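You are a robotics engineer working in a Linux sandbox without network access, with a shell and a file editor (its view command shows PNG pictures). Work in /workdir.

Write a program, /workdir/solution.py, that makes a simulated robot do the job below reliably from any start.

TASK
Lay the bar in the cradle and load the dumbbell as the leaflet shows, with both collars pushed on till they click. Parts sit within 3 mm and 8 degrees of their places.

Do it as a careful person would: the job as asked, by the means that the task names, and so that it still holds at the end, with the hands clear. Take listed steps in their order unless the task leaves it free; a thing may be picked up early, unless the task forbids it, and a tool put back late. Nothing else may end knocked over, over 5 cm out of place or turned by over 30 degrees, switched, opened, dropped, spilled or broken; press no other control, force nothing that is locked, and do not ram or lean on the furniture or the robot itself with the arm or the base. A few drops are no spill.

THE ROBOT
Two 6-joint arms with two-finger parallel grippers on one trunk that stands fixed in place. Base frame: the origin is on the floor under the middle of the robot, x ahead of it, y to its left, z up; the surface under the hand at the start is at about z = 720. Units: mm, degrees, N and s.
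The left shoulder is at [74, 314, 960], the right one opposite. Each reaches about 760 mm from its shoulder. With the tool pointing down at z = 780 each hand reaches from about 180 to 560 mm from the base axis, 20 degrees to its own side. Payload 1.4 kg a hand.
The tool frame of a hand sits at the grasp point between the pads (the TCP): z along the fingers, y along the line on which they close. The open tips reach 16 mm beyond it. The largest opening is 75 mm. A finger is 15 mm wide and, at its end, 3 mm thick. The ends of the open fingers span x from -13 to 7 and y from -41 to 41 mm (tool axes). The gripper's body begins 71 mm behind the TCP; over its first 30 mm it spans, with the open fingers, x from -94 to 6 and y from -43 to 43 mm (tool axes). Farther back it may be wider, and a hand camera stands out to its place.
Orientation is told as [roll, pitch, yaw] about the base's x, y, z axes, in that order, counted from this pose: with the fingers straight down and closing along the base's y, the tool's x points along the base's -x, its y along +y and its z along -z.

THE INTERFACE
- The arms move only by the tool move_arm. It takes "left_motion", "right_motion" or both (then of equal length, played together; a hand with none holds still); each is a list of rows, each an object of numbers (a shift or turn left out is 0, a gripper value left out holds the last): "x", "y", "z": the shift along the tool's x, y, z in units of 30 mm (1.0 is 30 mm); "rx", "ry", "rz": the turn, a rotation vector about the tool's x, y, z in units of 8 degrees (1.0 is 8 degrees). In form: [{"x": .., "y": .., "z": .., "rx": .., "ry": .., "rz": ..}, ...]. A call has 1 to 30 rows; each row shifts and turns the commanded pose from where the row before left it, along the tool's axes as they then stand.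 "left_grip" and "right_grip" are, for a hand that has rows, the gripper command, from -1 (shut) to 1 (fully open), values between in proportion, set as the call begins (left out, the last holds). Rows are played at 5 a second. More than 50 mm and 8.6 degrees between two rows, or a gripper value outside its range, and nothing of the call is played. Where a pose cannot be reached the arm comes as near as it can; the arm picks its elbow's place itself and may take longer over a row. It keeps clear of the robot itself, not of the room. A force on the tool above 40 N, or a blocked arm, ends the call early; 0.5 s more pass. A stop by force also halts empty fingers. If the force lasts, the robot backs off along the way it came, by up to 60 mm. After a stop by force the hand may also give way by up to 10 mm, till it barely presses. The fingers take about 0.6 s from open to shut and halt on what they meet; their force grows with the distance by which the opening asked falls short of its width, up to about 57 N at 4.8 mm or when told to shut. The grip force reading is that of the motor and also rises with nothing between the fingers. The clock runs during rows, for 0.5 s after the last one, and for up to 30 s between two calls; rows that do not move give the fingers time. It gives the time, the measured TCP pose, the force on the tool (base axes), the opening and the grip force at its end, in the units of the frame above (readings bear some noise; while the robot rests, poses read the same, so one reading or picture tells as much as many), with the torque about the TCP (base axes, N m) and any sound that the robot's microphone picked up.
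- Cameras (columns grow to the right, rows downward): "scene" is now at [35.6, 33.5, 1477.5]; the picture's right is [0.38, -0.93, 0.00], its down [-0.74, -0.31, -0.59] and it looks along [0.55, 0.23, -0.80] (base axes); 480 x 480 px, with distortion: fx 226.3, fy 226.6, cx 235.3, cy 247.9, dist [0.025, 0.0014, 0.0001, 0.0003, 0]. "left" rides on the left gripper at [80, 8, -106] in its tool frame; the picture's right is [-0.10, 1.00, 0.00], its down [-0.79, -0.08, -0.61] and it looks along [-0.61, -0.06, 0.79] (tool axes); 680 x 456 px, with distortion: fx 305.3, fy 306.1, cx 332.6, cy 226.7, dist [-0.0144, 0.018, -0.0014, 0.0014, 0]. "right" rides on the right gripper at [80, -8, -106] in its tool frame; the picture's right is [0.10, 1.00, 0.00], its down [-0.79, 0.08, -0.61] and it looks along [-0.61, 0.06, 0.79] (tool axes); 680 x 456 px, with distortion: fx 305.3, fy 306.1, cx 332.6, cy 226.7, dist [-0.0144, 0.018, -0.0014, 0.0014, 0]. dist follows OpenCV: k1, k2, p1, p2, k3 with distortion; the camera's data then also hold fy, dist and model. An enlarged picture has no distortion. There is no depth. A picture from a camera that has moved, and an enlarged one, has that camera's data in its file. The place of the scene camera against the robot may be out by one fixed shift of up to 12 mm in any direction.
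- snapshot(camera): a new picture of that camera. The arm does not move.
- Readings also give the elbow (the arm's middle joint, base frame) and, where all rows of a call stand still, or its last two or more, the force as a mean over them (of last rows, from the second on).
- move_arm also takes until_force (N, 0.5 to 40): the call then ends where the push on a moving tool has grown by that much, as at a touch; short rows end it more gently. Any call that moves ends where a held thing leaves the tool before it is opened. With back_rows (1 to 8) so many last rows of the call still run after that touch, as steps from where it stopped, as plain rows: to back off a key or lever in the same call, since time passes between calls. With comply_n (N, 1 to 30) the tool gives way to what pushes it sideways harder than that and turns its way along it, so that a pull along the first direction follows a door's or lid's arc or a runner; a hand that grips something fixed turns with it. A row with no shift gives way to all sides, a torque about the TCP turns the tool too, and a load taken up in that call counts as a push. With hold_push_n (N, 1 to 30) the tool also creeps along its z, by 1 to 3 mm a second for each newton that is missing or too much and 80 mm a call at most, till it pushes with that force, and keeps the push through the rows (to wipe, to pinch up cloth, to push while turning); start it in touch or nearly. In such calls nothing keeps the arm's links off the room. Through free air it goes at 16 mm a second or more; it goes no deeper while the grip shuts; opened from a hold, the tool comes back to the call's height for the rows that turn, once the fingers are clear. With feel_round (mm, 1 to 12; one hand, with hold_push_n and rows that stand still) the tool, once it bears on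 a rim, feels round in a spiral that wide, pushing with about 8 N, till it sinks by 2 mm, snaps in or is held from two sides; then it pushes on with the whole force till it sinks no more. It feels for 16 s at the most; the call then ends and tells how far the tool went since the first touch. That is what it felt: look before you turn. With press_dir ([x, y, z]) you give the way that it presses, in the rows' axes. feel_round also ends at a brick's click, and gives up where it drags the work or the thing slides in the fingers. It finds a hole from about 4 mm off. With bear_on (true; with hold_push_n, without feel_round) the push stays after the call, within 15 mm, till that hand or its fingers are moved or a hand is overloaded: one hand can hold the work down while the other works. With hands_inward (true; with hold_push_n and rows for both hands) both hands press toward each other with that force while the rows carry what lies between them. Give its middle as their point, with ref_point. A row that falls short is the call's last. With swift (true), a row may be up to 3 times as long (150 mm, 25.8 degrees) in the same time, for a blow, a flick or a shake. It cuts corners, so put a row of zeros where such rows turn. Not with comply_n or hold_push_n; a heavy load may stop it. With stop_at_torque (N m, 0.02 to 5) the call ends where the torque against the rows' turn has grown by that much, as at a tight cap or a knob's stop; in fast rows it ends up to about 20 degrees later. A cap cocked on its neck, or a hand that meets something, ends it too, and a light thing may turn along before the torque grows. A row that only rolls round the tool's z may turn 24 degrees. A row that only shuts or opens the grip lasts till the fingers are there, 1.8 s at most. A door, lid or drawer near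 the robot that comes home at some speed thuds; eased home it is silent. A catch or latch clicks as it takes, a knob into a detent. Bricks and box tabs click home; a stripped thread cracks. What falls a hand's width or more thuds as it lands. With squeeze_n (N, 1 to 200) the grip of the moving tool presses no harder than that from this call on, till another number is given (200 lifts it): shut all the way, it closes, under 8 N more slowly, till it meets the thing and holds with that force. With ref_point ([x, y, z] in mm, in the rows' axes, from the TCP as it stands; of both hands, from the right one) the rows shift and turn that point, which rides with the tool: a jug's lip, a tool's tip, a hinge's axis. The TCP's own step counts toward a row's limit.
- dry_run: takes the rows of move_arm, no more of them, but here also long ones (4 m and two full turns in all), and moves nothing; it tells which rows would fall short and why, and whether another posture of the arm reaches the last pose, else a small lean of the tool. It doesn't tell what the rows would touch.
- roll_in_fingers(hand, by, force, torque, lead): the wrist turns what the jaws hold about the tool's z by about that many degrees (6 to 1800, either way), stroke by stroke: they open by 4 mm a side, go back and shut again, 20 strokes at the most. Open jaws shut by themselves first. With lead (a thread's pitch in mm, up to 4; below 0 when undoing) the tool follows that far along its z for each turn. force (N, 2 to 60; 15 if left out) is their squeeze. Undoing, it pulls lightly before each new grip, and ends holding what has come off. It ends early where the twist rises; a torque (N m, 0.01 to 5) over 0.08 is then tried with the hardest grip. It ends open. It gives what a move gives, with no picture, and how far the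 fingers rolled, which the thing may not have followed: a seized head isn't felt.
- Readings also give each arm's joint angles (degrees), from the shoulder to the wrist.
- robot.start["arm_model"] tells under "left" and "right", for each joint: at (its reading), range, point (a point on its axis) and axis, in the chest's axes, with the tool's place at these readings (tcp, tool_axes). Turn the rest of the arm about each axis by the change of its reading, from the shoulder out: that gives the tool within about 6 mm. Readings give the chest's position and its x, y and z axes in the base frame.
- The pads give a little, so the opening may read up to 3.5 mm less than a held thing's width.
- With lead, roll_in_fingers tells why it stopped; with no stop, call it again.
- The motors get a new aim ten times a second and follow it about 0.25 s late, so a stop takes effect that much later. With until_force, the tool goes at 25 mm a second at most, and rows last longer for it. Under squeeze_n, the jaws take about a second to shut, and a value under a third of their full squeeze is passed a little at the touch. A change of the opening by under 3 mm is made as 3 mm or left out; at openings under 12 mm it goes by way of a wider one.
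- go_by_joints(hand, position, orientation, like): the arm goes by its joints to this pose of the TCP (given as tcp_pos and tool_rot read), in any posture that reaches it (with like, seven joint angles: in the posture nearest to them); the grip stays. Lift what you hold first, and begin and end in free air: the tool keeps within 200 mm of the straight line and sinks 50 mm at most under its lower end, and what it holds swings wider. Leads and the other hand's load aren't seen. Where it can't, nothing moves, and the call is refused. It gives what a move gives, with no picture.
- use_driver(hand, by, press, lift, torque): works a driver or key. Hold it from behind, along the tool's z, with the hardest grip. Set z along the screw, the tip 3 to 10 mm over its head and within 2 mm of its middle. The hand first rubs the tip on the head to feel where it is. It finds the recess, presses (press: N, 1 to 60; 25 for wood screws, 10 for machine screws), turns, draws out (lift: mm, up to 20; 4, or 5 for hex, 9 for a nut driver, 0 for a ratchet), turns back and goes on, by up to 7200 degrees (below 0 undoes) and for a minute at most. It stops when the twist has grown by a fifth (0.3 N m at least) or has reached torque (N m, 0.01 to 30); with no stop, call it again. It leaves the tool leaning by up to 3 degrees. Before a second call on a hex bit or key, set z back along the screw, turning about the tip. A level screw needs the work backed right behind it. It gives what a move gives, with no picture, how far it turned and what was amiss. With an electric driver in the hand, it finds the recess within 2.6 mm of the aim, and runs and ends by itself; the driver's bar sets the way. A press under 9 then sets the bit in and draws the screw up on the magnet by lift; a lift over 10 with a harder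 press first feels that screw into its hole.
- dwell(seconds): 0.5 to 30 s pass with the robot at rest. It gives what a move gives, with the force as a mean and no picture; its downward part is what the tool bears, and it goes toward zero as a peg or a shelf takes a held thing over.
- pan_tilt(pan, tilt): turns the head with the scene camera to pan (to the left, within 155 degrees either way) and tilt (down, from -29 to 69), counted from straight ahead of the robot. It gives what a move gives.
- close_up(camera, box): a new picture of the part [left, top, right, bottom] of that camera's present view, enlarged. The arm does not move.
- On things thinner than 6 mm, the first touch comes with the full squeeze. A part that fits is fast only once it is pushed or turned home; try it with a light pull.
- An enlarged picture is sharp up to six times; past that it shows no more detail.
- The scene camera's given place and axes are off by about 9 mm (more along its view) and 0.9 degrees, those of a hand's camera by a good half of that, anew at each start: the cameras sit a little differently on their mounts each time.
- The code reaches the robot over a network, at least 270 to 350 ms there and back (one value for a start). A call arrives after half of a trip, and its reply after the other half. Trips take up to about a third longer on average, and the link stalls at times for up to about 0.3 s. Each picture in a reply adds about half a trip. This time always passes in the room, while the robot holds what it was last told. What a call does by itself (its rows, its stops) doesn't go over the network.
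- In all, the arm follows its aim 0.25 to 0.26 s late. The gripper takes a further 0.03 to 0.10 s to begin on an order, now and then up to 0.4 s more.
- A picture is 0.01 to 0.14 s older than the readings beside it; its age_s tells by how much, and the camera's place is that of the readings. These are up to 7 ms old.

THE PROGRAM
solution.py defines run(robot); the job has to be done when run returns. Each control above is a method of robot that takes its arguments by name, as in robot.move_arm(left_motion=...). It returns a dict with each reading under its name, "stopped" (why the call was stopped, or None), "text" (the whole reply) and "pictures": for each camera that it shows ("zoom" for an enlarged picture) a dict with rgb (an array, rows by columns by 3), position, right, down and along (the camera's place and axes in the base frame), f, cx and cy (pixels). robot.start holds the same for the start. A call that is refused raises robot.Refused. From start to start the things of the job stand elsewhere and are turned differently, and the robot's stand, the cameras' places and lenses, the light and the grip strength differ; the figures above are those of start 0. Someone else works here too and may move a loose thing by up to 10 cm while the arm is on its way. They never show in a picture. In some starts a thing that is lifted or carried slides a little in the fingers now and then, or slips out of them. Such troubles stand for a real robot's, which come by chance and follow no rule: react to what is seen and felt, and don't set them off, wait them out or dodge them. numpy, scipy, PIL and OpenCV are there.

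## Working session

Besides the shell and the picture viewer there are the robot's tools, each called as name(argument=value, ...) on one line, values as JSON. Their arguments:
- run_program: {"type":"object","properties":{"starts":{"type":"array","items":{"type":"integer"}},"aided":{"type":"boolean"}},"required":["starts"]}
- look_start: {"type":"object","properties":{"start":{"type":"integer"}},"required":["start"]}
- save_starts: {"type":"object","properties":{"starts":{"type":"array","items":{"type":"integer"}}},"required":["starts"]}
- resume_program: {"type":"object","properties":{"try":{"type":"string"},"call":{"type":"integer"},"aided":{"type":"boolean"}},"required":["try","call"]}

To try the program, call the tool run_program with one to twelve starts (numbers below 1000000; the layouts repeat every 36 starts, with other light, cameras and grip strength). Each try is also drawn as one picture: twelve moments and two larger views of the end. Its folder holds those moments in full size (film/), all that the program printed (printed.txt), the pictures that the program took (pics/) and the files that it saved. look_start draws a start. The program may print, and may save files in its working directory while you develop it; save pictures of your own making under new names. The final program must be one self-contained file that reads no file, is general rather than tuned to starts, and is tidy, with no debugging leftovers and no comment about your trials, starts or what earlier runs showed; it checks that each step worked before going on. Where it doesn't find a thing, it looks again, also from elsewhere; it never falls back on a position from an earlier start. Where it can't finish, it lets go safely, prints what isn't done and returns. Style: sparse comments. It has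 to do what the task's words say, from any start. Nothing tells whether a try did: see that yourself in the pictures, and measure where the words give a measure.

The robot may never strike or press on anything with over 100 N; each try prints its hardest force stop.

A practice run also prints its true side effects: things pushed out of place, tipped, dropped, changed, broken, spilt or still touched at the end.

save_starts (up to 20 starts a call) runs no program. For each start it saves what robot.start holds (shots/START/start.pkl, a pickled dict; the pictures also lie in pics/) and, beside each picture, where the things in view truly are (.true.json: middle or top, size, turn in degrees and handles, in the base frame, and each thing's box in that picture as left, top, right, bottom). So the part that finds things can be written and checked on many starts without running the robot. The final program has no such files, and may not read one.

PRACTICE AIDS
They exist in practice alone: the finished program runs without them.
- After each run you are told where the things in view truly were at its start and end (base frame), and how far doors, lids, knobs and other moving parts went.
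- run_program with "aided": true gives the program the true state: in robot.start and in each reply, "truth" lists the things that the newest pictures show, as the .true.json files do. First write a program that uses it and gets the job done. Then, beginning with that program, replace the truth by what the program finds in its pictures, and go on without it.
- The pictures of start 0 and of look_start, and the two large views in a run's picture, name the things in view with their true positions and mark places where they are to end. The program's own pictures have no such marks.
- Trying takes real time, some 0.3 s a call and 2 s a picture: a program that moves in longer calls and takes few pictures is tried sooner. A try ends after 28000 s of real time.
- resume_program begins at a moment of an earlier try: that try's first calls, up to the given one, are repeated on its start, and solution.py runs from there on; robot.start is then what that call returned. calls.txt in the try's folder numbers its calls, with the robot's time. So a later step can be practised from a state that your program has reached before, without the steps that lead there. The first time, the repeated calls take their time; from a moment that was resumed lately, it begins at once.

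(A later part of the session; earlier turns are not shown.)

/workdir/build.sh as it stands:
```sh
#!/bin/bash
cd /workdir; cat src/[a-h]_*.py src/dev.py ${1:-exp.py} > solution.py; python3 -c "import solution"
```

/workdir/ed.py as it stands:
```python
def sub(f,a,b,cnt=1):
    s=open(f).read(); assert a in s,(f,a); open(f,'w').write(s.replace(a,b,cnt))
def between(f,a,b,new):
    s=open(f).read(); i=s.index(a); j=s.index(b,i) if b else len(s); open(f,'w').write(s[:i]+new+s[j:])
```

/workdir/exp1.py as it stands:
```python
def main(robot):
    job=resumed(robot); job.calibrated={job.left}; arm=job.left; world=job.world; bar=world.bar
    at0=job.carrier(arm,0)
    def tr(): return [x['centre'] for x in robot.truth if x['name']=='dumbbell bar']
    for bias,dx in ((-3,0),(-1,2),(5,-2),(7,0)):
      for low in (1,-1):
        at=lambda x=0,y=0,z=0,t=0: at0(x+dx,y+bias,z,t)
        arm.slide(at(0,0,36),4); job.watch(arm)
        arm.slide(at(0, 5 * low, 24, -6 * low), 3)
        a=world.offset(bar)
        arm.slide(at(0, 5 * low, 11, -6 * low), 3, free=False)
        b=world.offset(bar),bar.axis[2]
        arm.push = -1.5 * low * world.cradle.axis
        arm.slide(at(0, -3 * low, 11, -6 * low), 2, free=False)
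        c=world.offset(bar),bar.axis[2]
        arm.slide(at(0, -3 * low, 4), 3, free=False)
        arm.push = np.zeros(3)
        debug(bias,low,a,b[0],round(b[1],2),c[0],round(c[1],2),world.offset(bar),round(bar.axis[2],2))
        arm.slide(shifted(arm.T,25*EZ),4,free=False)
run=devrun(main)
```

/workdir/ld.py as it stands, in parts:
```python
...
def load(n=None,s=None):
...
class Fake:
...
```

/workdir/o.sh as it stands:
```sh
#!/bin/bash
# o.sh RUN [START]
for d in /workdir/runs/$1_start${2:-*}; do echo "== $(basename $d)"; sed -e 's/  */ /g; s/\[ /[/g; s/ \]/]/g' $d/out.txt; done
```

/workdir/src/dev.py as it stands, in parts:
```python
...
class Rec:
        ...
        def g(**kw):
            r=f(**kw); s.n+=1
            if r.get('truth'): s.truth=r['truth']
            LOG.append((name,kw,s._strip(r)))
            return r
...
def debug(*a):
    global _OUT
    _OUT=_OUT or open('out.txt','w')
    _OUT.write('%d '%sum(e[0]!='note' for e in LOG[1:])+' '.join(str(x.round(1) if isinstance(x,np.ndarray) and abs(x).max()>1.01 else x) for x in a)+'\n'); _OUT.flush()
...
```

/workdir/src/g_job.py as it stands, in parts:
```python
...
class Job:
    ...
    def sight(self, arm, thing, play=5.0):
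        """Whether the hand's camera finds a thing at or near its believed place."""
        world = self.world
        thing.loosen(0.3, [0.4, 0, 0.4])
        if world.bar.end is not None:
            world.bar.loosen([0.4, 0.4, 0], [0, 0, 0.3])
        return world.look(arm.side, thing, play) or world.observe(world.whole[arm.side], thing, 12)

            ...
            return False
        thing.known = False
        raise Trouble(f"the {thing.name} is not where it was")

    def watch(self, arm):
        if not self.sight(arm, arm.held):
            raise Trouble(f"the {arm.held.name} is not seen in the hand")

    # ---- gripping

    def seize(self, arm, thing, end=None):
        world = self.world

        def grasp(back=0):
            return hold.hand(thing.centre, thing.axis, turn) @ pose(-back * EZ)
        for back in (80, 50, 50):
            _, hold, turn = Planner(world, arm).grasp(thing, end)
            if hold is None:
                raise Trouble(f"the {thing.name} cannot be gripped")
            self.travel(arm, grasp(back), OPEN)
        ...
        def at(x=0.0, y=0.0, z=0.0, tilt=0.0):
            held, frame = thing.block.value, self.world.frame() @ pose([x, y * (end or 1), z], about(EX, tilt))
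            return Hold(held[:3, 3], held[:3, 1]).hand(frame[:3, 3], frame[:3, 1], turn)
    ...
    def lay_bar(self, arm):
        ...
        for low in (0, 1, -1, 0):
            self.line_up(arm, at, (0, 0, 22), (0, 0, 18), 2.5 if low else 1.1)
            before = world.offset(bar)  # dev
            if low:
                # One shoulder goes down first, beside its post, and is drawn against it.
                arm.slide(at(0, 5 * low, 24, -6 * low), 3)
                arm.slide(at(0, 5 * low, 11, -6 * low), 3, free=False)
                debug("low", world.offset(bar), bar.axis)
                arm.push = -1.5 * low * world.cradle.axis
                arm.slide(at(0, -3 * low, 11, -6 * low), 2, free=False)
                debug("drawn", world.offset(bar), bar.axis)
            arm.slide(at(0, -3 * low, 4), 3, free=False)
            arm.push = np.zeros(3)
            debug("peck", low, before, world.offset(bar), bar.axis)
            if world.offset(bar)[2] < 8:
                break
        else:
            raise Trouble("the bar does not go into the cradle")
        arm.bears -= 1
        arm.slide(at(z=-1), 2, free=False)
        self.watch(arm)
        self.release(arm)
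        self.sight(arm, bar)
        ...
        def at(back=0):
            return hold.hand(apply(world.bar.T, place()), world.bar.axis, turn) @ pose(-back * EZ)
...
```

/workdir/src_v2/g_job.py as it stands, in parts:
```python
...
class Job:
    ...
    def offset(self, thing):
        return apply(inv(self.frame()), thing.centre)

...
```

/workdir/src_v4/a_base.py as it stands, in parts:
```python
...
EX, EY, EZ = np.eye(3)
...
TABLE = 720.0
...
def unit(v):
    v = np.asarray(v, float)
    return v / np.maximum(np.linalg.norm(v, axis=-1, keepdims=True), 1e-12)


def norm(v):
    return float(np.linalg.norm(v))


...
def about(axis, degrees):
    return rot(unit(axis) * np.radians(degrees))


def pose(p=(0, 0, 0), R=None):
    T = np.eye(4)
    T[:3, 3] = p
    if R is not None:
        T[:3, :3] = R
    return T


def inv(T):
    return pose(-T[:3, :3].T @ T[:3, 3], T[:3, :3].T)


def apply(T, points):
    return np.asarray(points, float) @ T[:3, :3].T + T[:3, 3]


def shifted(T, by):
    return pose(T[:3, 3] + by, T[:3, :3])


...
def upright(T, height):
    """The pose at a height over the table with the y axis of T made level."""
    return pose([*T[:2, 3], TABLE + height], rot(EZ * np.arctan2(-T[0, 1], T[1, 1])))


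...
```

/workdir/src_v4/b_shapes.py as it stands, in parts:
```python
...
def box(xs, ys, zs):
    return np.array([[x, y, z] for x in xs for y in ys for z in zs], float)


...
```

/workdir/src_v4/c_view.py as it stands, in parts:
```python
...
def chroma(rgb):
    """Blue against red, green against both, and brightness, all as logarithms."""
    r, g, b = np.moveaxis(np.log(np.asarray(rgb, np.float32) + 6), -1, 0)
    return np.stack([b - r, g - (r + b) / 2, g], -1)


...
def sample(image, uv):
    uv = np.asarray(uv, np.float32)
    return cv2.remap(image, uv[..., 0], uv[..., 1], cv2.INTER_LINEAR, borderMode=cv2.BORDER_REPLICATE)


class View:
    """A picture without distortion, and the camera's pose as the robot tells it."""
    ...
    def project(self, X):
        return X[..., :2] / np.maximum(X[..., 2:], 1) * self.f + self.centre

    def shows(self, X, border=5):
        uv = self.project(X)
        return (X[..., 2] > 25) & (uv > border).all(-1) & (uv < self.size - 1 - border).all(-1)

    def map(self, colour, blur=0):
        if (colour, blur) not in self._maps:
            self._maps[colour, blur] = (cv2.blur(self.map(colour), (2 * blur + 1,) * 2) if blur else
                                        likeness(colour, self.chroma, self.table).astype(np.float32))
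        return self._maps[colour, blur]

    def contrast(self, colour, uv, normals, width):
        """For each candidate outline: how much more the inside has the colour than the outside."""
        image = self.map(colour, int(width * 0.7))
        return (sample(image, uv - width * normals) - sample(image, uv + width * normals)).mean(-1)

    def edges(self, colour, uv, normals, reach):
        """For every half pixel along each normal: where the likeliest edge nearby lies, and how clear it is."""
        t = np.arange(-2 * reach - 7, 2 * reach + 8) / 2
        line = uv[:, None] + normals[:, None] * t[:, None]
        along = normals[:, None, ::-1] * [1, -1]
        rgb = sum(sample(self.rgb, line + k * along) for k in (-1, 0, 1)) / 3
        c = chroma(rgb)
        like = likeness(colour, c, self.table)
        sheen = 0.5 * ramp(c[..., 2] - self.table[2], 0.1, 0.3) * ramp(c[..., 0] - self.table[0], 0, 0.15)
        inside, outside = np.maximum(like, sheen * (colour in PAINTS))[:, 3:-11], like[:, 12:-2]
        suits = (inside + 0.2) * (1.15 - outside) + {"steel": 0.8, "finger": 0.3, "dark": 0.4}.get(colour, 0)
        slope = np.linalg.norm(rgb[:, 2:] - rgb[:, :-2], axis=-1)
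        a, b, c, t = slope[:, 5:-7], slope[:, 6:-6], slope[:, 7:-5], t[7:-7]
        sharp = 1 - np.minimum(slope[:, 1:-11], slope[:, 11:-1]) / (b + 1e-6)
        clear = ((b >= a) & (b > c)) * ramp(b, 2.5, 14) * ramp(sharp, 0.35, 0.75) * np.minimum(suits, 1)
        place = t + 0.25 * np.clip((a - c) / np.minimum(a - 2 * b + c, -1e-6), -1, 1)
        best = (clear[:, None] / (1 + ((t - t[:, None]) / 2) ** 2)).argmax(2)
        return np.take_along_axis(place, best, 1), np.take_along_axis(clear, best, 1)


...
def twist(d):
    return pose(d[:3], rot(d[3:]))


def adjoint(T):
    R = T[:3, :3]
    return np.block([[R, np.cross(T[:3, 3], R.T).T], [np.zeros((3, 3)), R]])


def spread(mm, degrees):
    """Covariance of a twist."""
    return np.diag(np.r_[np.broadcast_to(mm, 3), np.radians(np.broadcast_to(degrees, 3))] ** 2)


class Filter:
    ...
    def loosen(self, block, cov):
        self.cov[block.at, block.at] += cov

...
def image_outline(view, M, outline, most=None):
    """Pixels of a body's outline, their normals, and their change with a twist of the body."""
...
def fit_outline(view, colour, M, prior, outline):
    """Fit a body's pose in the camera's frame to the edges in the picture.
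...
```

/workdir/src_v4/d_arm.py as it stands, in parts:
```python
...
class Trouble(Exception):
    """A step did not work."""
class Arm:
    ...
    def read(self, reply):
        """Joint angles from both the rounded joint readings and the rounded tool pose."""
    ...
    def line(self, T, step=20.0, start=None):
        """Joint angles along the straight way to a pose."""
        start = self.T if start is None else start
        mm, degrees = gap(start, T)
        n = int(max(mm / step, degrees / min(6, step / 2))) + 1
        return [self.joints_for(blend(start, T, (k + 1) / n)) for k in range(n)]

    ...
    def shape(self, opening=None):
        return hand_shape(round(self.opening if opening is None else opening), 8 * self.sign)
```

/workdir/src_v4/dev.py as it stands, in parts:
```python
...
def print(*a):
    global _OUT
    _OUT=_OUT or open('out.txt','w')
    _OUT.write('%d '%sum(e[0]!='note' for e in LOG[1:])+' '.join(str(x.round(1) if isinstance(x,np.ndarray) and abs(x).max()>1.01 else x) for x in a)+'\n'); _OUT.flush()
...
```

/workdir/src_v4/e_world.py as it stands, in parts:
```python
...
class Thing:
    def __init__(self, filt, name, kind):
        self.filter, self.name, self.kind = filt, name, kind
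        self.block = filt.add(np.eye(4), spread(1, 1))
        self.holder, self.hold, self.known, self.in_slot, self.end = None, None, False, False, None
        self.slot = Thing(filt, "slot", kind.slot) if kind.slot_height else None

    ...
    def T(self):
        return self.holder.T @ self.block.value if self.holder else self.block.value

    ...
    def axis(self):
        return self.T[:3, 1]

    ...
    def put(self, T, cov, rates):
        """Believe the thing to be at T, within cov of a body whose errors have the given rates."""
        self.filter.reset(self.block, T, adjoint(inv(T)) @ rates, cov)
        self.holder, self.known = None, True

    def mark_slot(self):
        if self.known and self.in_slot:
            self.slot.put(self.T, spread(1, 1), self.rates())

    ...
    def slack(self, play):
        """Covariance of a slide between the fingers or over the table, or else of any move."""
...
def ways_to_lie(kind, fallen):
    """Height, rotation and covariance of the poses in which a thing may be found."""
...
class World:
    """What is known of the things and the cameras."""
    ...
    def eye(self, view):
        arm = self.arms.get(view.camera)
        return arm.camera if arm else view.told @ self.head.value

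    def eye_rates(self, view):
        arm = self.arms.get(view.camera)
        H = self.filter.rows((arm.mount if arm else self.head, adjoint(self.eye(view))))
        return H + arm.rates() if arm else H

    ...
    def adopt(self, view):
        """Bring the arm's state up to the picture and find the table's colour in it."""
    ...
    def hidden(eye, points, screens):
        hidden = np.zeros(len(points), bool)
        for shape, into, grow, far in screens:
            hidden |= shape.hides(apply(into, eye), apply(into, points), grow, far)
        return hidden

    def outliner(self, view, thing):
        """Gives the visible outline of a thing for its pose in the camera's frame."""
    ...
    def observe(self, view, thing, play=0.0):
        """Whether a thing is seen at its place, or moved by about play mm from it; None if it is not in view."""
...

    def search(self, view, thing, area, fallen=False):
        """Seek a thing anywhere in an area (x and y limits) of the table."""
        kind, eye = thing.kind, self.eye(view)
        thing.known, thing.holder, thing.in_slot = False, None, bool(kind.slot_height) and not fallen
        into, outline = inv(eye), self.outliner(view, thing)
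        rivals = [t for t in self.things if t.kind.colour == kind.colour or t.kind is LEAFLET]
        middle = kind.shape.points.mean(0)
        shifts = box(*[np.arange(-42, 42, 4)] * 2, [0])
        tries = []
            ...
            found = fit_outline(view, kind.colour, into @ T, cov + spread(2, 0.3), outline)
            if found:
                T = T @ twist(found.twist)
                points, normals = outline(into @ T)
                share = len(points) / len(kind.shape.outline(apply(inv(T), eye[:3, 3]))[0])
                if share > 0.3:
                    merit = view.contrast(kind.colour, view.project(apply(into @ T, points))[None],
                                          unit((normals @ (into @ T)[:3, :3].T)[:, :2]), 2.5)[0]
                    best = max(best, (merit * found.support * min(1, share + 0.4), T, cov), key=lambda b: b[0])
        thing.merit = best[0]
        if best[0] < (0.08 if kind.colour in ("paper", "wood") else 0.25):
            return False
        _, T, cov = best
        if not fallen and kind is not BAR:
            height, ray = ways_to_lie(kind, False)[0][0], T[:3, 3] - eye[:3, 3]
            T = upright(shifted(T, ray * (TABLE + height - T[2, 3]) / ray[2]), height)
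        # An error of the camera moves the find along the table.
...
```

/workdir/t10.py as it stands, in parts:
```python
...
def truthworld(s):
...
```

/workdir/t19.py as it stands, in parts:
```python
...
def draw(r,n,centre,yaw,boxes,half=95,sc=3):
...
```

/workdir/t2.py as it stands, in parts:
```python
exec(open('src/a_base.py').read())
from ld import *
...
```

View /workdir/tmp/m.png

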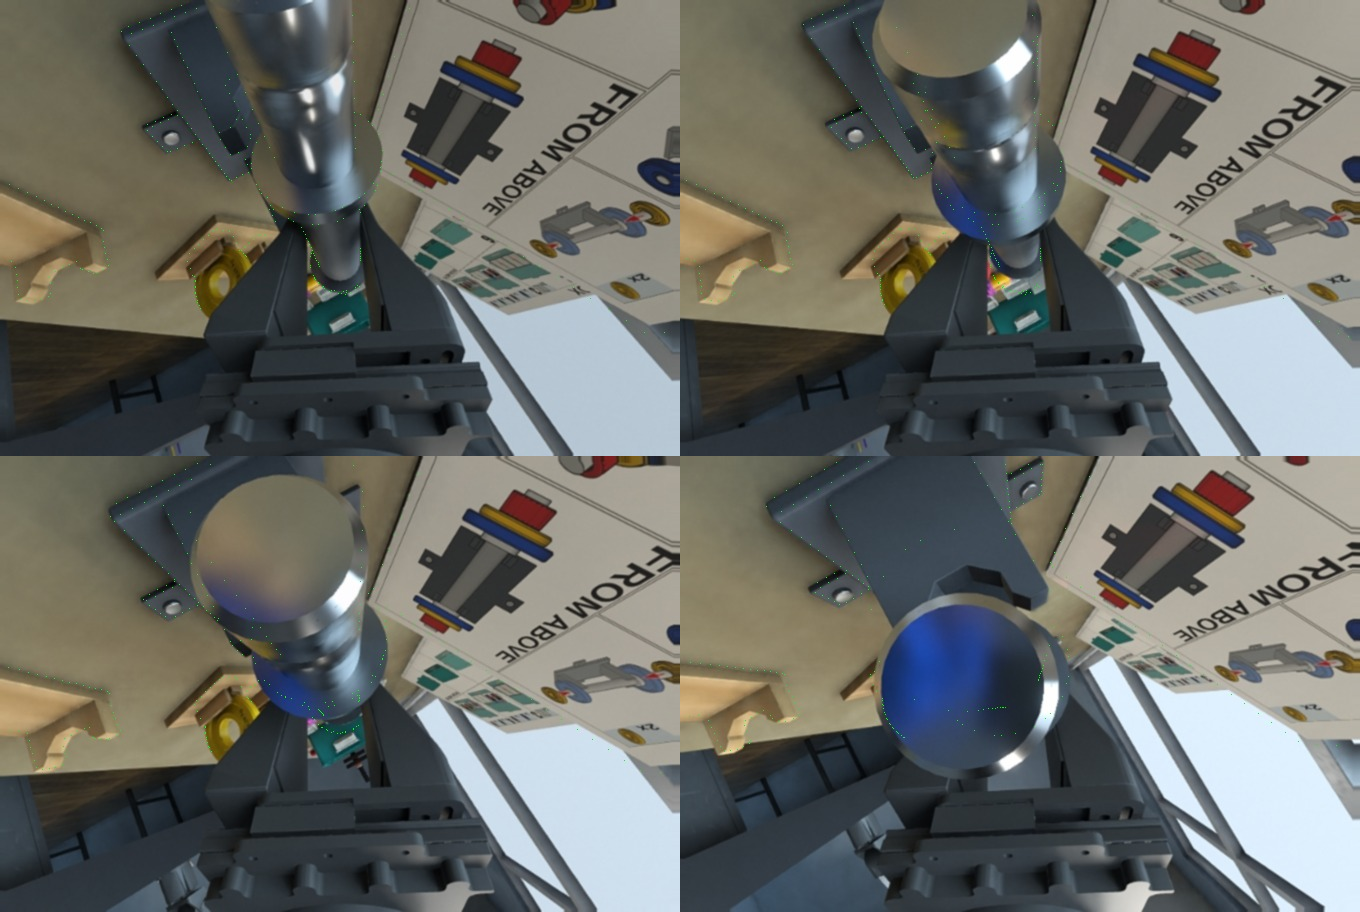

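```bash
cd /workdir && python3 - <<'E'
from ed import *
f='src/g_job.py'
between(f,"    def watch(self, arm):","    # ---- gripping",'''    def watch(self, arm):
        """See how the held thing lies in the fingers, between which it may have slid or swung."""
        world, thing = self.world, arm.held
        if self.sight(arm, thing):
            return
        held = thing.block.value
        world.filter.loosen(thing.block, thing.slack(4))
        for swing in (6, -6, 12, -12, 20, -20, 30, -30, 0):
            thing.block.value = pose(R=about(EY, swing)) @ held
            if world.observe(world.whole[arm.side], thing):
                debug("swing", swing)
                return
        raise Trouble(f"the {thing.name} is not seen in the hand")

''')
sub('exp1.py','5 * low','8 * low',2)
sub('exp1.py','-1.5 * low','-1.0 * low')
E
python3 resume.py 028 8 24 exp1.py
```

```text
(no output)
```

resume_program(try="028_start8", call=23, aided=true)

```text
start 8: the program ran to its end; ended at 201 s after 56 calls; force stops 0; side effects: db bar is still touched; picture: runs/032_start8/film.png
truly, at the start (base frame, mm): dumbbell bar middle [459.0, 294.0, 741.0], turned 45.0 degrees; blue weight plate middle [462.0, 513.0, 778.0], turned -17.0 degrees; yellow weight plate middle [417.0, 92.0, 767.0], turned -152.0 degrees; blue weight plate middle [445.0, 456.0, 778.0], turned -17.0 degrees; yellow weight plate middle [446.0, 39.0, 767.0], turned -152.0 degrees; red collar middle [481.0, 570.0, 752.0], turned -17.0 degrees; red collar middle [469.0, -16.0, 752.0], turned 28.0 degrees; bar rest middle [349.0, 240.0, 737.0], turned -90.0 degrees; white rope tray middle [375.0, -345.0, 745.0], turned -90.0 degrees; blue wound rope middle [335.0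, -556.0, 736.0], turned -2.0 degrees; orange wound rope middle [452.0, -200.0, 736.0], turned -92.0 degrees; plate rest middle [443.0, 37.0, 732.0], turned -62.0 degrees; white rope tray middle [570.0, -345.0, 745.0], turned -90.0 degrees; plate rest middle [466.0, 512.0, 735.0], turned -107.0 degrees; green wound rope middle [333.0, -747.0, 736.0], turned 177.0 degrees
truly, at the end (base frame, mm): dumbbell bar middle [519.0, 242.0, 820.0], turned -91.0 degrees; blue weight plate middle [462.0, 513.0, 778.0], turned -17.0 degrees; yellow weight plate middle [417.0, 92.0, 767.0], turned -152.0 degrees; blue weight plate middle [445.0, 456.0, 778.0], turned -17.0 degrees; yellow weight plate middle [446.0, 39.0, 767.0], turned -152.0 degrees; red collar middle [481.0, 570.0, 752.0], turned -17.0 degrees; red collar middle [469.0, -16.0, 752.0], turned 28.0 degrees; bar rest middle [349.0, 240.0, 737.0], turned -90.0 degrees; leaflet middle [733.0, 298.0, 853.0], turned -102.0 degrees; plate rest middle [443.0, 37.0, 732.0], turned -62.0 degrees; plate rest middle [466.0, 512.0, 735.0], turned -107.0 degrees; blue wound rope middle [335.0, -556.0, 736.0], turned -2.0 degrees; green wound rope middle [333.0, -747.0, 736.0], turned 177.0 degrees; white rope tray middle [375.0, -345.0, 745.0], turned -90.0 degrees
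```

```bash
cd /workdir && ./o.sh 032
```

```text
== 032_start8
0 left lean 25 0.0
6 -3 1 [0.4 6.1 24.] [0. 3.7 11.6] -0.11 [1.2 1.5 9.2] -0.09 [-0.5 -0.2 2.3] 0.01
13 -3 -1 [-0.5 -10.6 23.4] [0.2 -11.2 12.2] 0.11 [-0.4 0.8 11.1] 0.11 [0.3 2.3 12.] 0.02
20 -1 1 [2.6 6.6 23.9] [1. 6.5 11.1] -0.11 [1.9 2.5 9.9] -0.09 [2.1 0.7 9.2] -0.01
27 -1 -1 [3.2 -9.6 25.] [1.8 -9.6 14.] 0.1 [0.7 2.7 11.2] 0.11 [0.4 5.3 2.6] 0.01
34 5 1 [-1.3 12.4 25.4] [-1.6 12.7 12.2] -0.11 [-0.6 1.6 11.9] -0.11 [-1.3 -1. 5.6] -0.01
41 5 -1 [-3.3 -3.6 23.] [-1. -4.3 11.4] 0.11 [-1.1 1.8 11.6] 0.09 [-1.8 4. 6.2] -0.01
48 7 1 [-0.4 14.9 24.6] [-0.7 14.2 11.] -0.11 [-0.5 1.4 11.7] -0.11 [-1.1 -1.2 5.] -0.02
55 7 -1 [-0.5 -0.7 23.8] [-0.7 -1.9 12.8] 0.1 [-0.2 1.9 12.3] 0.08 [-0.4 3.6 6.6] -0.01
```

```bash
cd /workdir && python3 - <<'E'
from ed import *
f='src/g_job.py'
sub(f,'5 * low','8 * low',2)
sub(f,'-1.5 * low * world','-low * world')
sub(f,'at(0, -3 * low, 11, -6 * low)','at(0, -4 * low, 11, -6 * low)')
sub(f,'at(0, -3 * low, 4)','at(0, -4 * low, 1 if low else 5)')
sub(f,"world.offset(bar)[2] < 8","world.offset(bar)[2] < 9.5")
E
./build.sh; grep -n "8 \* low\|-low" src/g_job.py; cat t10.py | head -40; python3 - <<'E'
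from ld import *
L=[]
for d in sorted(glob.glob('runs/*')):
    try: log=pickle.load(open(d+'/log.pkl','rb'))
    except Exception: continue
    calls=[e for e in log if e[0]!='note']
    k=[i for i,e in enumerate(calls[:12]) if e[0]=='close_up' and e[1]['camera']=='scene']
    if k: L.append(d[5:]+str(k[:1]))
print(L)
E
```

```text
178:                arm.slide(at(0, 8 * low, 24, -6 * low), 3)
179:                arm.slide(at(0, 8 * low, 11, -6 * low), 3, free=False)
181:                arm.push = -low * world.cradle.axis
import sys,time; from ld import *; import solution as S
def truthworld(s):
    st=pickle.load(open(f'shots/{s}/start.pkl','rb')); r=Fake([(0,0,st)]); w=S.World(r)
    tr=json.load(open(f'shots/{s}/pics/000_scene.true.json'))['things']
    Z=w.filter.rows(); C=S.spread(1,1)
    def put(t,x,yaw,z=None): t.put(S.pose([*x['centre'][:2],z or x['centre'][2]],S.about(S.EZ,yaw)),C,Z)
    for k,n in ((S.BLUE,'blue weight'),(S.YELLOW,'yellow weight'),(S.COLLAR,'red collar')):
        for t,x in zip(w.parts[k],sorted([x for x in tr if n in x['name']],key=lambda x:-x['centre'][1])): put(t,x,x['yaw'])
    x=[x for x in tr if x['name']=='dumbbell bar'][0]; put(w.bar,x,x['yaw']+90)
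    x=[x for x in tr if x['name']=='bar rest'][0]; put(w.bar_rest,x,x['yaw']+90,720)
    c=np.round((np.array(x['centre'][:2])-[0,40])/50)*50+[170,40]
    c={24:(620,140),33:(570,240),35:(620,90)}.get(s,c)
    put(w.cradle,{'centre':c},0,720)
    return w
if __name__=='__main__':
  for s in range(36):
    w=truthworld(s); t0=time.time(); P={k[0]:S.Planner(w,a) for k,a in w.arms.items()}
    pass
    B,Y,C=[w.parts[k] for k in (S.BLUE,S.YELLOW,S.COLLAR)]
    out=[]
    for a,t,e in (('l',w.bar,0),('l',B[1],-1),('l',B[0],1),('l',Y[0],1),('r',Y[1],-1),('l',C[0],1),('r',C[1],-1)):
        t.known=True
        p=S.Planner(w,P[a].arm); c,h,sg,ro=p.grasp(t,e); t.known=False
        out.append((f'{c:4.1f}' + (f' {h.at.round()} {h.along} {ro}' if t.kind is S.BAR else f' {h.at[0]:.0f}')) if h else '     -      ')
    print(s,w.cradle.centre[:2],' '.join(out),round(time.time()-t0,1))
['006_start10[4]', '007_start10[4]', '008_start10[5]', '009_start12[5]', '009_start2[5]', '009_start24[5]', '009_start28[5]', '009_start33[5]', '009_start8[5]', '010_start11[5]', '013_start13[7]', '013_start30[7]', '015_start11[7]', '015_start30[7]', '015_start4[7]', '023_start11[7]', '023_start4[7]', '023_start7[7]', '027_start10[7]', '027_start17[7]', '027_start29[7]', '027_start34[7]', '028_start0[7]', '028_start11[7]', '028_start14[7]', '028_start23[7]', '028_start24[7]', '028_start3[7]', '028_start35[7]', '028_start8[7]']
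```

```bash
cd /workdir && cat > t23.py <<'E'
import sys,time; from ld import *; import solution as S; from t10 import truthworld
def one(a,show=False):
    n,s=a; log,pics=load(n,s); calls=[e for e in log if e[0]!='note']; w=S.World(Fake(log)); tw=truthworld(s%36)
    k=[i for i,e in enumerate(calls) if e[0]=='close_up' and e[1]['camera']=='scene'][0]
    last=[e for e in calls[:k] if 'left_joint angles' in e[2]][-1]
    for arm in w.arms.values(): arm.read(last[2])
    w.whole['scene']=w.adopt(S.View('scene',calls[k-1][2]['pictures']['scene'])); v=w.adopt(S.View('scene',calls[k][2]['pictures']['zoom']))
    t0=time.time(); w.search(v,w.leaflet,((500, 830), (-50, 400))); out=[]
    for t in [w.bar,*w.marks]:
        if not t.known: w.search(v,t,S.WORK_AREA)
    ts=[t for t in w.marks if t.known]
    m={t:min((u for u in tw.marks if u.kind is t.kind),key=lambda u:S.norm(u.centre-t.centre)) for t in ts}
    sh=np.median([t.centre-m[t].centre for t in ts],axis=0)
    for t in w.marks:
        out.append(f"{t.name[:2]}{t.merit*100:.0f}"+(f":{S.norm(t.centre-m[t].centre-sh):.0f}/{np.degrees(np.arccos(min(1,abs(t.axis@m[t].axis)))):.0f}" if t.known else ':MISS'))
    if show: cv2.imwrite('tmp/m.png',draw(S,w,v))
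    return f"{a} "+' '.join(out)+f' {time.time()-t0:.0f}s'
if __name__=='__main__':
    if len(sys.argv)>1: print(one(tuple(map(int,sys.argv[1:3])),True))
    else:
        import multiprocessing as mp
        L=[(9,12),(9,2),(9,24),(9,28),(9,33),(13,13),(15,30),(23,4),(23,7),(27,10),(27,17),(27,29),(27,34)]+[(28,s) for s in (0,11,14,23,24,3,35,8)]
        print(*mp.Pool(2).map(one,L,1),sep='\n')
E
export OMP_NUM_THREADS=1 OPENBLAS_NUM_THREADS=1; python3 t23.py; python3 t23.py 28 23
```

```text
(9, 12) cr73:4/1 bl66:6/3 bl69:4/2 ye79:5/2 ye65:5/1 co97:5/3 co72:9/79 ba35:5/8 ba53:4/0 11s
(9, 2) cr83:3/1 bl94:2/0 bl92:2/0 ye69:3/1 ye66:3/2 co91:3/1 co82:4/14 ba34:2/6 ba67:0/0 13s
(9, 24) cr75:3/0 bl75:4/1 bl72:4/0 ye77:4/2 ye72:5/0 co92:8/2 co84:10/74 ba39:8/4 ba45:1/0 12s
(9, 28) cr82:2/0 bl80:7/1 bl81:7/1 ye84:6/1 ye72:4/1 co93:10/9 co70:7/3 ba30:3/4 ba51:2/1 13s
(9, 33) cr86:3/0 bl83:9/0 bl78:8/0 ye60:3/0 ye57:4/0 co97:6/1 co73:6/78 ba41:13/2 ba24:244/9 13s
(13, 13) cr73:1/2 bl79:1/1 bl78:2/1 ye76:1/1 ye66:2/0 co72:6/3 co76:9/77 ba50:2/1 ba43:3/2 12s
(15, 30) cr81:0/0 bl86:4/0 bl79:3/1 ye80:3/1 ye75:2/1 co93:4/4 co83:3/3 ba39:10/1 ba64:0/0 14s
(23, 4) cr81:1/3 bl93:4/1 bl91:4/0 ye80:2/0 ye74:3/1 co88:2/9 co86:11/5 ba48:6/1 ba70:0/1 13s
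(23, 7) cr85:1/1 bl98:4/0 bl94:3/1 ye94:7/0 ye94:6/0 co97:9/4 co95:4/17 ba39:4/1 ba59:0/0 17s
(27, 10) cr70:9/0 bl87:10/1 bl85:8/0 ye80:9/0 ye77:12/0 co92:12/4 co84:12/0 ba43:6/1 ba71:7/1 13s
(27, 17) cr66:0/0 bl87:1/1 bl85:1/1 ye89:1/1 ye88:1/1 co92:4/0 co93:2/6 ba44:2/1 ba41:4/6 15s
(27, 29) cr87:3/0 bl97:5/0 bl93:4/1 ye90:3/1 ye86:5/1 co84:7/3 co84:5/0 ba50:13/2 ba76:0/0 13s
(27, 34) cr89:0/0 bl82:1/0 bl76:0/0 ye80:2/0 ye75:1/1 co85:9/0 co82:6/73 ba50:4/0 ba59:1/1 12s
(28, 0) cr80:2/0 bl79:2/1 bl72:0/2 ye59:7/1 ye53:4/1 co85:2/4 co61:6/20 ba38:11/3 ba60:3/2 15s
(28, 11) cr83:5/1 bl86:6/2 bl86:3/1 ye78:5/0 ye69:4/0 co76:8/88 co70:3/1 ba52:9/1 ba46:2/4 16s
(28, 14) cr81:1/0 bl72:5/0 bl58:6/1 ye82:7/0 ye82:5/1 co87:8/0 co85:9/0 ba44:13/0 ba63:2/1 15s
(28, 23) cr86:4/0 bl93:9/0 bl86:7/0 ye90:0/1 ye87:2/1 co85:3/0 co76:9/4 ba30:318/51 ba24:362/1 14s
(28, 24) cr75:4/0 bl77:4/2 bl70:3/0 ye74:5/0 ye76:4/1 co94:7/4 co85:11/79 ba37:3/4 ba45:0/1 12s
(28, 3) cr78:2/0 bl85:1/0 bl79:2/1 ye90:2/1 ye84:2/2 co95:0/1 co85:6/3 ba45:3/1 ba71:2/0 15s
(28, 35) cr81:1/0 bl83:3/1 bl82:4/1 ye89:4/0 ye75:3/1 co90:11/9 co84:7/6 ba57:3/0 ba58:3/4 12s
(28, 8) cr76:1/0 bl86:3/1 bl83:1/1 ye90:2/0 ye82:2/1 co95:6/7 co73:3/52 ba39:5/3 ba63:0/0 14s
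(28, 23) cr86:4/0 bl93:9/0 bl86:7/0 ye90:0/1 ye87:2/1 co85:3/0 co76:9/4 ba30:318/51 ba24:362/1 13s
```

View /workdir/tmp/m.png

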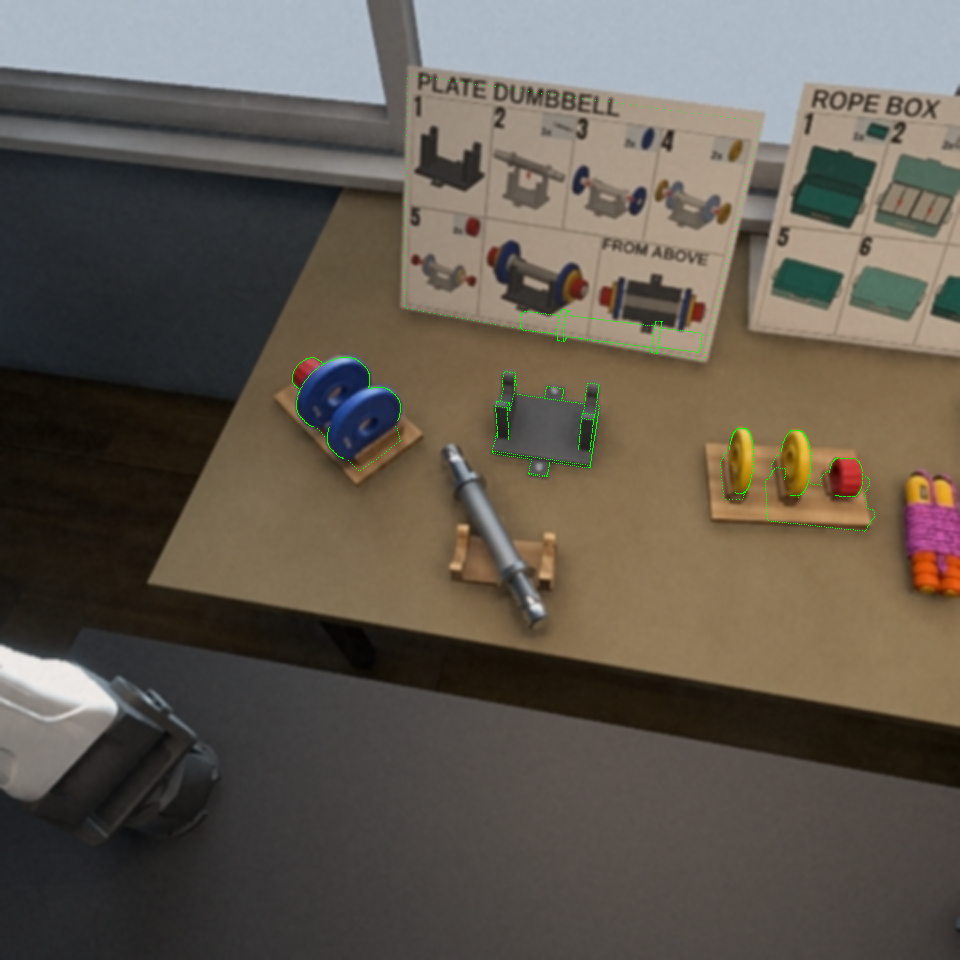

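```bash
cd /workdir && cat > t24.py <<'E'
from t23 import *
def view(n,s):
    log,pics=load(n,s); calls=[e for e in log if e[0]!='note']; w=S.World(Fake(log))
    k=[i for i,e in enumerate(calls) if e[0]=='close_up' and e[1]['camera']=='scene'][0]
    last=[e for e in calls[:k] if 'left_joint angles' in e[2]][-1]
    for arm in w.arms.values(): arm.read(last[2])
    w.whole['scene']=w.adopt(S.View('scene',calls[k-1][2]['pictures']['scene'])); return w,w.adopt(S.View('scene',calls[k][2]['pictures']['zoom']))
if __name__=='__main__':
  rows=[]
  for n,s in ((28,23),(9,28),(9,2),(9,12),(28,0),(28,35)):
    w,v=view(n,s); tw=truthworld(s); u,y=v.project(S.apply(S.inv(w.eye(v)),tw.bar.centre)).astype(int)
    sl=np.s_[y-60:y+60,u-60:u+60]; g=lambda a:np.repeat((a*255).clip(0,255)[...,None],3,2)
    c=v.chroma[sl]-v.table
    rows.append(np.vstack([v.rgb[sl][...,::-1],g(v.map('steel')[sl]),g(c[...,0]/0.8),g(v.map('wood')[sl])]))
  cv2.imwrite('tmp/m.png',cv2.resize(np.hstack(rows),None,fx=1.6,fy=1.6))
E
python3 t24.py
```

```text
[ WARN:0@2.075] global loadsave.cpp:1063 imwrite_ Unsupported depth image for selected encoder is fallbacked to CV_8U.
```

View /workdir/tmp/m.png

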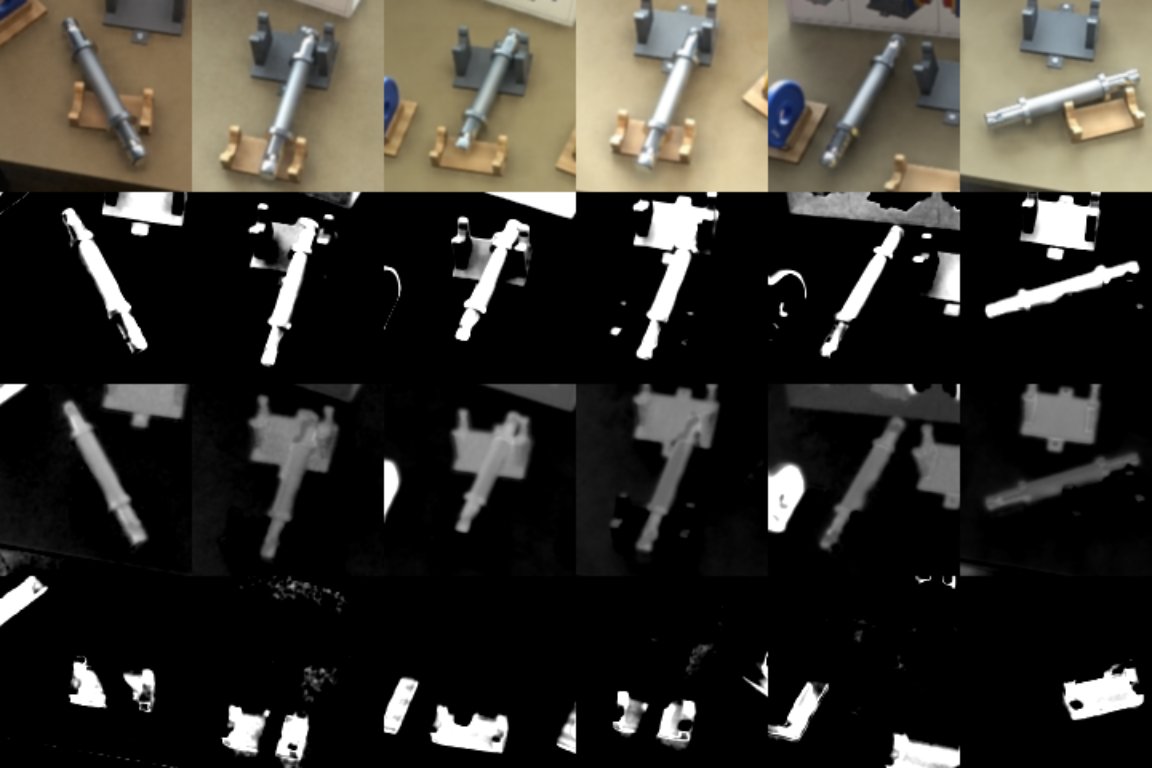

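```bash
cd /workdir && python3 - <<'E'
from ed import *
sub('src/e_world.py',"                    best = max(best, (merit * found","                    TRACE.append((thing.name, _, merit, found.support, share, T[:3, 3], T[:3, 1]))  # dev\n                    best = max(best, (merit * found")
sub('src/dev.py',"LOG=[]","LOG=[]; TRACE=[]")
E
./build.sh; python3 - <<'E'
from t24 import *
for n,s in ((28,23),(9,28)):
    w,v=view(n,s); w.search(v,w.leaflet,((500, 830), (-50, 400))); S.TRACE.clear(); w.search(v,w.bar,S.WORK_AREA)
    print(truthworld(s).bar.centre)
    for t in S.TRACE: print(np.round(t[1:5],2),t[5].round(),t[6])
E
```

```text
[365. 126. 745.]
[0.51 0.34 0.62 1.  ] [383. 128. 742.] [-0.83 -0.55  0.06]
[0.44 0.34 0.62 1.  ] [383. 128. 741.] [-0.83 -0.55  0.06]
[0.41 0.34 0.59 1.  ] [384. 129. 739.] [-0.83 -0.56  0.05]
[0.38 0.49 0.51 0.96] [698. 197. 744.] [-0.05 -1.   -0.02]
[0.38 0.3  0.44 1.  ] [399. 142. 747.] [-0.77 -0.64 -0.01]
[0.37 0.34 0.63 1.  ] [384. 129. 739.] [-0.83 -0.55  0.05]
[0.37 0.46 0.65 0.97] [691.  28. 749.] [-0.04 -1.    0.05]
[0.37 0.26 0.61 0.97] [698. 109. 753.] [-0.07 -1.    0.02]
[0.36 0.35 0.56 1.  ] [391. 119. 744.] [-0.76 -0.65  0.08]
[0.35 0.29 0.44 1.  ] [439. 172. 744.] [-0.78 -0.62  0.01]
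[435. 173. 749.]
[0.47 0.38 0.78 1.  ] [436. 170. 745.] [-1.    0.07 -0.05]
[0.46 0.38 0.79 1.  ] [435. 170. 746.] [-1.    0.07 -0.04]
[0.33 0.37 0.46 1.  ] [382. 176. 739.] [-1.    0.05 -0.  ]
[0.33 0.38 0.76 1.  ] [435. 170. 746.] [-1.    0.07 -0.04]
[0.32 0.35 0.47 1.  ] [397. 169. 744.] [-1.   -0.01  0.01]
[0.32 0.17 0.55 1.  ] [383. 165. 742.] [-0.99 -0.12  0.02]
[0.32 0.42 0.61 1.  ] [444. 171. 742.] [-1.   -0.04 -0.01]
[0.32 0.32 0.55 1.  ] [493. 168. 742.] [-1.    0.01  0.09]
[0.31 0.21 0.48 1.  ] [485. 169. 745.] [-1.   -0.06 -0.01]
[0.31 0.37 0.48 1.  ] [382. 170. 744.] [-1.   -0.    0.07]
```

```bash
cd /workdir && python3 - <<'E'
from ed import *
f='src/e_world.py'
between(f,"    def search(self",None,'''    def candidates(self, view, thing, area, fallen):
        """Poses in an area (x and y limits) of the table that suit a thing's colour, with their covariance."""
        kind, eye = thing.kind, self.eye(view)
        into, middle = inv(eye), kind.shape.points.mean(0)
        taken = [(t.kind.shape, inv(t.T), 0, 3.0) for t in self.things if t.kind.colour in (kind.colour, "paper")]
        found = []
        for cell in box(*(np.arange(low + 42, high + 42, 84) for low, high in area), [TABLE]):
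            for height, R, cov in ways_to_lie(kind, fallen):
                T, shifts = pose(cell + height * EZ, R), box(*[np.arange(-42, 42, 4)] * 2, [0])
                X = apply(into, apply(T, middle) + shifts)
                scale = view.f / max(X[:, 2].mean(), 100)
                shifts = shifts[(sample(view.map(kind.colour, int(8 * scale) * 2), view.project(X)[None])[0] > 0.2)
                                & view.shows(X)]
                if not len(shifts):
                    continue
                points, normals = kind.shape.outline(apply(inv(T), eye[:3, 3]))
                skip, centres = len(points) // 80 + 1, apply(T, middle) + shifts
                merit = view.stands_out(kind.colour, apply(into, apply(T, points[::skip]) + shifts[:, None]),
                                        normals[::skip] @ (into @ T)[:3, :3].T)
                merit -= 0.4 * self.hidden(eye[:3, 3], centres, taken)
                for spot in thing.refuted if view.camera == "scene" else ():
                    merit -= np.linalg.norm(centres - spot, axis=1) < 40
                found.append((merit.max(), shifted(T, shifts[merit.argmax()]), cov))
        return [(T, cov) for merit, T, cov in sorted(found, key=first)[-10:] if merit > 0.1]

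    def search(self, view, thing, area, fallen=(False,)):
        """Seek a thing anywhere in an area, standing in its slot or fallen."""
        kind, eye = thing.kind, self.eye(view)
        thing.known, thing.holder, best = False, None, (0.0,)
        for lies in fallen:
            thing.in_slot = bool(kind.slot_height) and not lies
            outline = self.outliner(view, thing)
            for T, cov in self.candidates(view, thing, area, lies):
                fit = fit_outline(view, kind.colour, inv(eye) @ T, cov + spread(2, 0.3), outline)
                if fit:
                    M = inv(eye) @ T @ twist(fit.twist)
                    points, normals = outline(M)
                    share = len(points) / len(kind.shape.outline(inv(M)[:3, 3])[0])
                    if share > 0.3:
                        merit = view.stands_out(kind.colour, apply(M, points)[None], normals @ M[:3, :3].T)[0]
                        TRACE.append((thing.name, lies, merit, fit.support, share, (eye @ M)[:3, 3], (eye @ M)[:3, 1]))  # dev
                        merit *= fit.support * min(1, share + 0.4) * (0.9 if lies else 1)
                        best = max(best, (merit, eye @ M, cov, thing.in_slot), key=first)
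        thing.merit = best[0]
        if best[0] < (0.08 if kind.colour in ("paper", "wood") else 0.25):
            return False
        _, T, cov, thing.in_slot = best
        if thing.in_slot or not kind.radius:
            ray = T[:3, 3] - eye[:3, 3]
            T = upright(shifted(T, ray * (TABLE + kind.slot_height - T[2, 3]) / ray[2]), kind.slot_height)
        # An error of the camera moves the find along the table.
        ray = T[:3, 3] - eye[:3, 3]
        flat = np.zeros((6, 6))
        flat[:3, :3], flat[5, 5] = np.eye(3) - np.outer(ray, EZ) / ray[2], 1
        at = pose(T[:3, 3])
        thing.put(T, cov, adjoint(at) @ flat @ adjoint(inv(at)) @ self.eye_rates(view))
        thing.mark_slot()
        return True
''')
sub(f,"        self.slot = Thing(filt","        self.refuted = []\n        self.slot = Thing(filt")
sub('src/c_view.py',"    def edges(self",'''    def stands_out(self, colour, X, normals):
        """The contrast of outlines in the camera's frame, allowing for colour that bleeds over the edge."""
        normals = unit(normals[:, :2])
        return self.contrast(colour, self.project(X) + 1.5 * normals, normals, max(3.5, 4 * self.f / X[..., 2].mean()))

    def edges(self''')
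sub('src/a_base.py',"    return np.array([[x, y, z] for x in xs for y in ys for z in zs], float)","    return np.stack(np.meshgrid(xs, ys, zs, indexing=\"ij\"), -1).reshape(-1, 3).astype(float)")
E
./build.sh; export OMP_NUM_THREADS=1 OPENBLAS_NUM_THREADS=1; python3 t23.py
```

```text
(9, 12) cr64:4/2 bl48:3/14 bl61:5/2 ye72:3/3 ye61:3/2 co85:4/4 co72:4/1 ba31:6/0 ba48:4/0 16s
(9, 2) cr74:6/2 bl76:0/1 bl70:0/1 ye67:10/4 ye65:5/1 co83:2/1 co76:3/15 ba35:13/2 ba60:2/1 17s
(9, 24) cr56:4/0 bl49:28/37 bl47:4/0 ye61:4/2 ye58:4/1 co79:8/2 co50:11/38 ba35:7/4 ba46:0/1 17s
(9, 28) cr67:0/1 bl62:9/1 bl66:8/1 ye75:5/1 ye62:3/2 co88:9/9 co88:7/0 ba30:3/4 ba54:3/1 19s
(9, 33) cr71:4/0 bl70:10/0 bl65:10/0 ye57:1/0 ye55:3/0 co88:5/1 co54:5/8 ba40:13/2 ba26:241/3 18s
(13, 13) cr67:1/2 bl61:2/1 bl61:2/1 ye66:1/1 ye57:2/1 co70:6/3 co62:1/6 ba44:2/1 ba52:3/2 17s
(15, 30) cr70:0/0 bl70:4/0 bl62:3/1 ye73:3/1 ye68:2/1 co84:4/4 co81:3/3 ba36:10/1 ba57:0/0 18s
(23, 4) cr64:2/3 bl74:4/0 bl72:4/1 ye74:3/1 ye68:3/1 co87:2/9 co82:11/5 ba41:4/1 ba65:0/1 17s
(23, 7) cr77:1/1 bl89:4/0 bl83:3/1 ye97:7/0 ye95:6/1 co91:9/4 co88:5/0 ba37:4/1 ba63:0/1 21s
(27, 10) cr70:10/0 bl78:10/1 bl75:8/0 ye76:6/2 ye70:11/1 co80:13/4 co77:12/0 ba45:6/1 ba65:5/1 17s
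(27, 17) cr57:1/0 bl70:1/0 bl63:0/1 ye78:1/1 ye74:1/0 co85:5/0 co81:1/6 ba39:3/1 ba46:2/0 18s
(27, 29) cr79:1/0 bl84:4/0 bl79:4/1 ye90:3/1 ye84:5/1 co75:6/0 co79:6/23 ba48:14/2 ba77:1/2 17s
(27, 34) cr74:1/0 bl64:1/0 bl58:1/1 ye67:2/1 ye62:1/2 co74:9/0 co73:8/88 ba45:4/0 ba57:1/1 17s
(28, 0) cr68:5/2 bl63:1/1 bl57:0/2 ye50:7/1 ye48:4/1 co76:2/3 co52:8/87 ba33:10/3 ba58:3/2 20s
(28, 11) cr73:2/0 bl72:7/2 bl64:4/2 ye67:4/0 ye64:3/0 co74:8/90 co64:1/6 ba50:9/1 ba45:1/1 22s
(28, 14) cr75:1/1 bl55:5/0 bl50:18/8 ye80:7/0 ye76:5/1 co82:8/1 co79:8/0 ba41:10/5 ba67:2/1 19s
(28, 23) cr78:1/0 bl80:3/0 bl75:2/1 ye90:5/1 ye89:7/1 co80:8/2 co68:1/55 ba31:8/2 ba44:6/2 18s
(28, 24) cr57:4/0 bl51:28/37 bl47:4/1 ye58:4/0 ye57:4/1 co82:8/4 co48:14/36 ba34:6/3 ba46:0/1 17s
(28, 3) cr68:1/0 bl63:1/1 bl71:1/0 ye81:2/0 ye72:0/2 co87:1/0 co82:6/3 ba43:3/1 ba62:2/0 20s
(28, 35) cr68:1/0 bl65:3/1 bl64:4/1 ye78:4/0 ye65:3/0 co79:8/6 co79:11/10 ba48:3/0 ba56:3/4 16s
(28, 8) cr61:0/0 bl70:4/2 bl69:3/2 ye82:1/0 ye80:1/1 co88:5/7 co86:2/0 ba36:12/1 ba61:1/0 19sTraceback (most recent call last):
  File "<stdin>", line 69, in <module>
  File "/workdir/ed.py", line 2, in sub
    s=open(f).read(); assert a in s,(f,a); open(f,'w').write(s.replace(a,b,cnt))
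                             ^^^^^^
AssertionError: ('src/a_base.py', '    return np.array([[x, y, z] for x in xs for y in ys for z in zs], float)')
```

```bash
cd /workdir && python3 - <<'E'
from ed import *
sub('src/b_shapes.py',"    return np.array([[x, y, z] for x in xs for y in ys for z in zs], float)","    return np.stack(np.meshgrid(xs, ys, zs, indexing=\"ij\"), -1).reshape(-1, 3).astype(float)")
E
./build.sh; python3 - <<'E'
from t24 import *
w,v=view(28,23); w.search(v,w.leaflet,((500, 830), (-50, 400))); w.search(v,w.bar,S.WORK_AREA); w.bar.known=False
uv,nm,_=S.image_outline(v,S.inv(w.eye(v))@w.bar.T,w.outliner(v,w.bar))
c=uv.mean(0).astype(int)-55; sl=np.s_[c[1]:c[1]+110,c[0]:c[0]+110]; out=[]
for im in (v.rgb[sl][...,::-1],np.repeat(v.map('steel')[sl][...,None]*200,3,2)):
    im=cv2.resize(im.astype(np.uint8),None,fx=5,fy=5)
    for p,n in zip(uv,nm): cv2.line(im,tuple(((p-c+.5)*5).astype(int)),tuple(((p-c+.5+n*1.5)*5).astype(int)),(0,0,255))
    out.append(im)
cv2.imwrite('tmp/m.png',np.hstack(out)); print(len(uv))
E
```

```text
265
```

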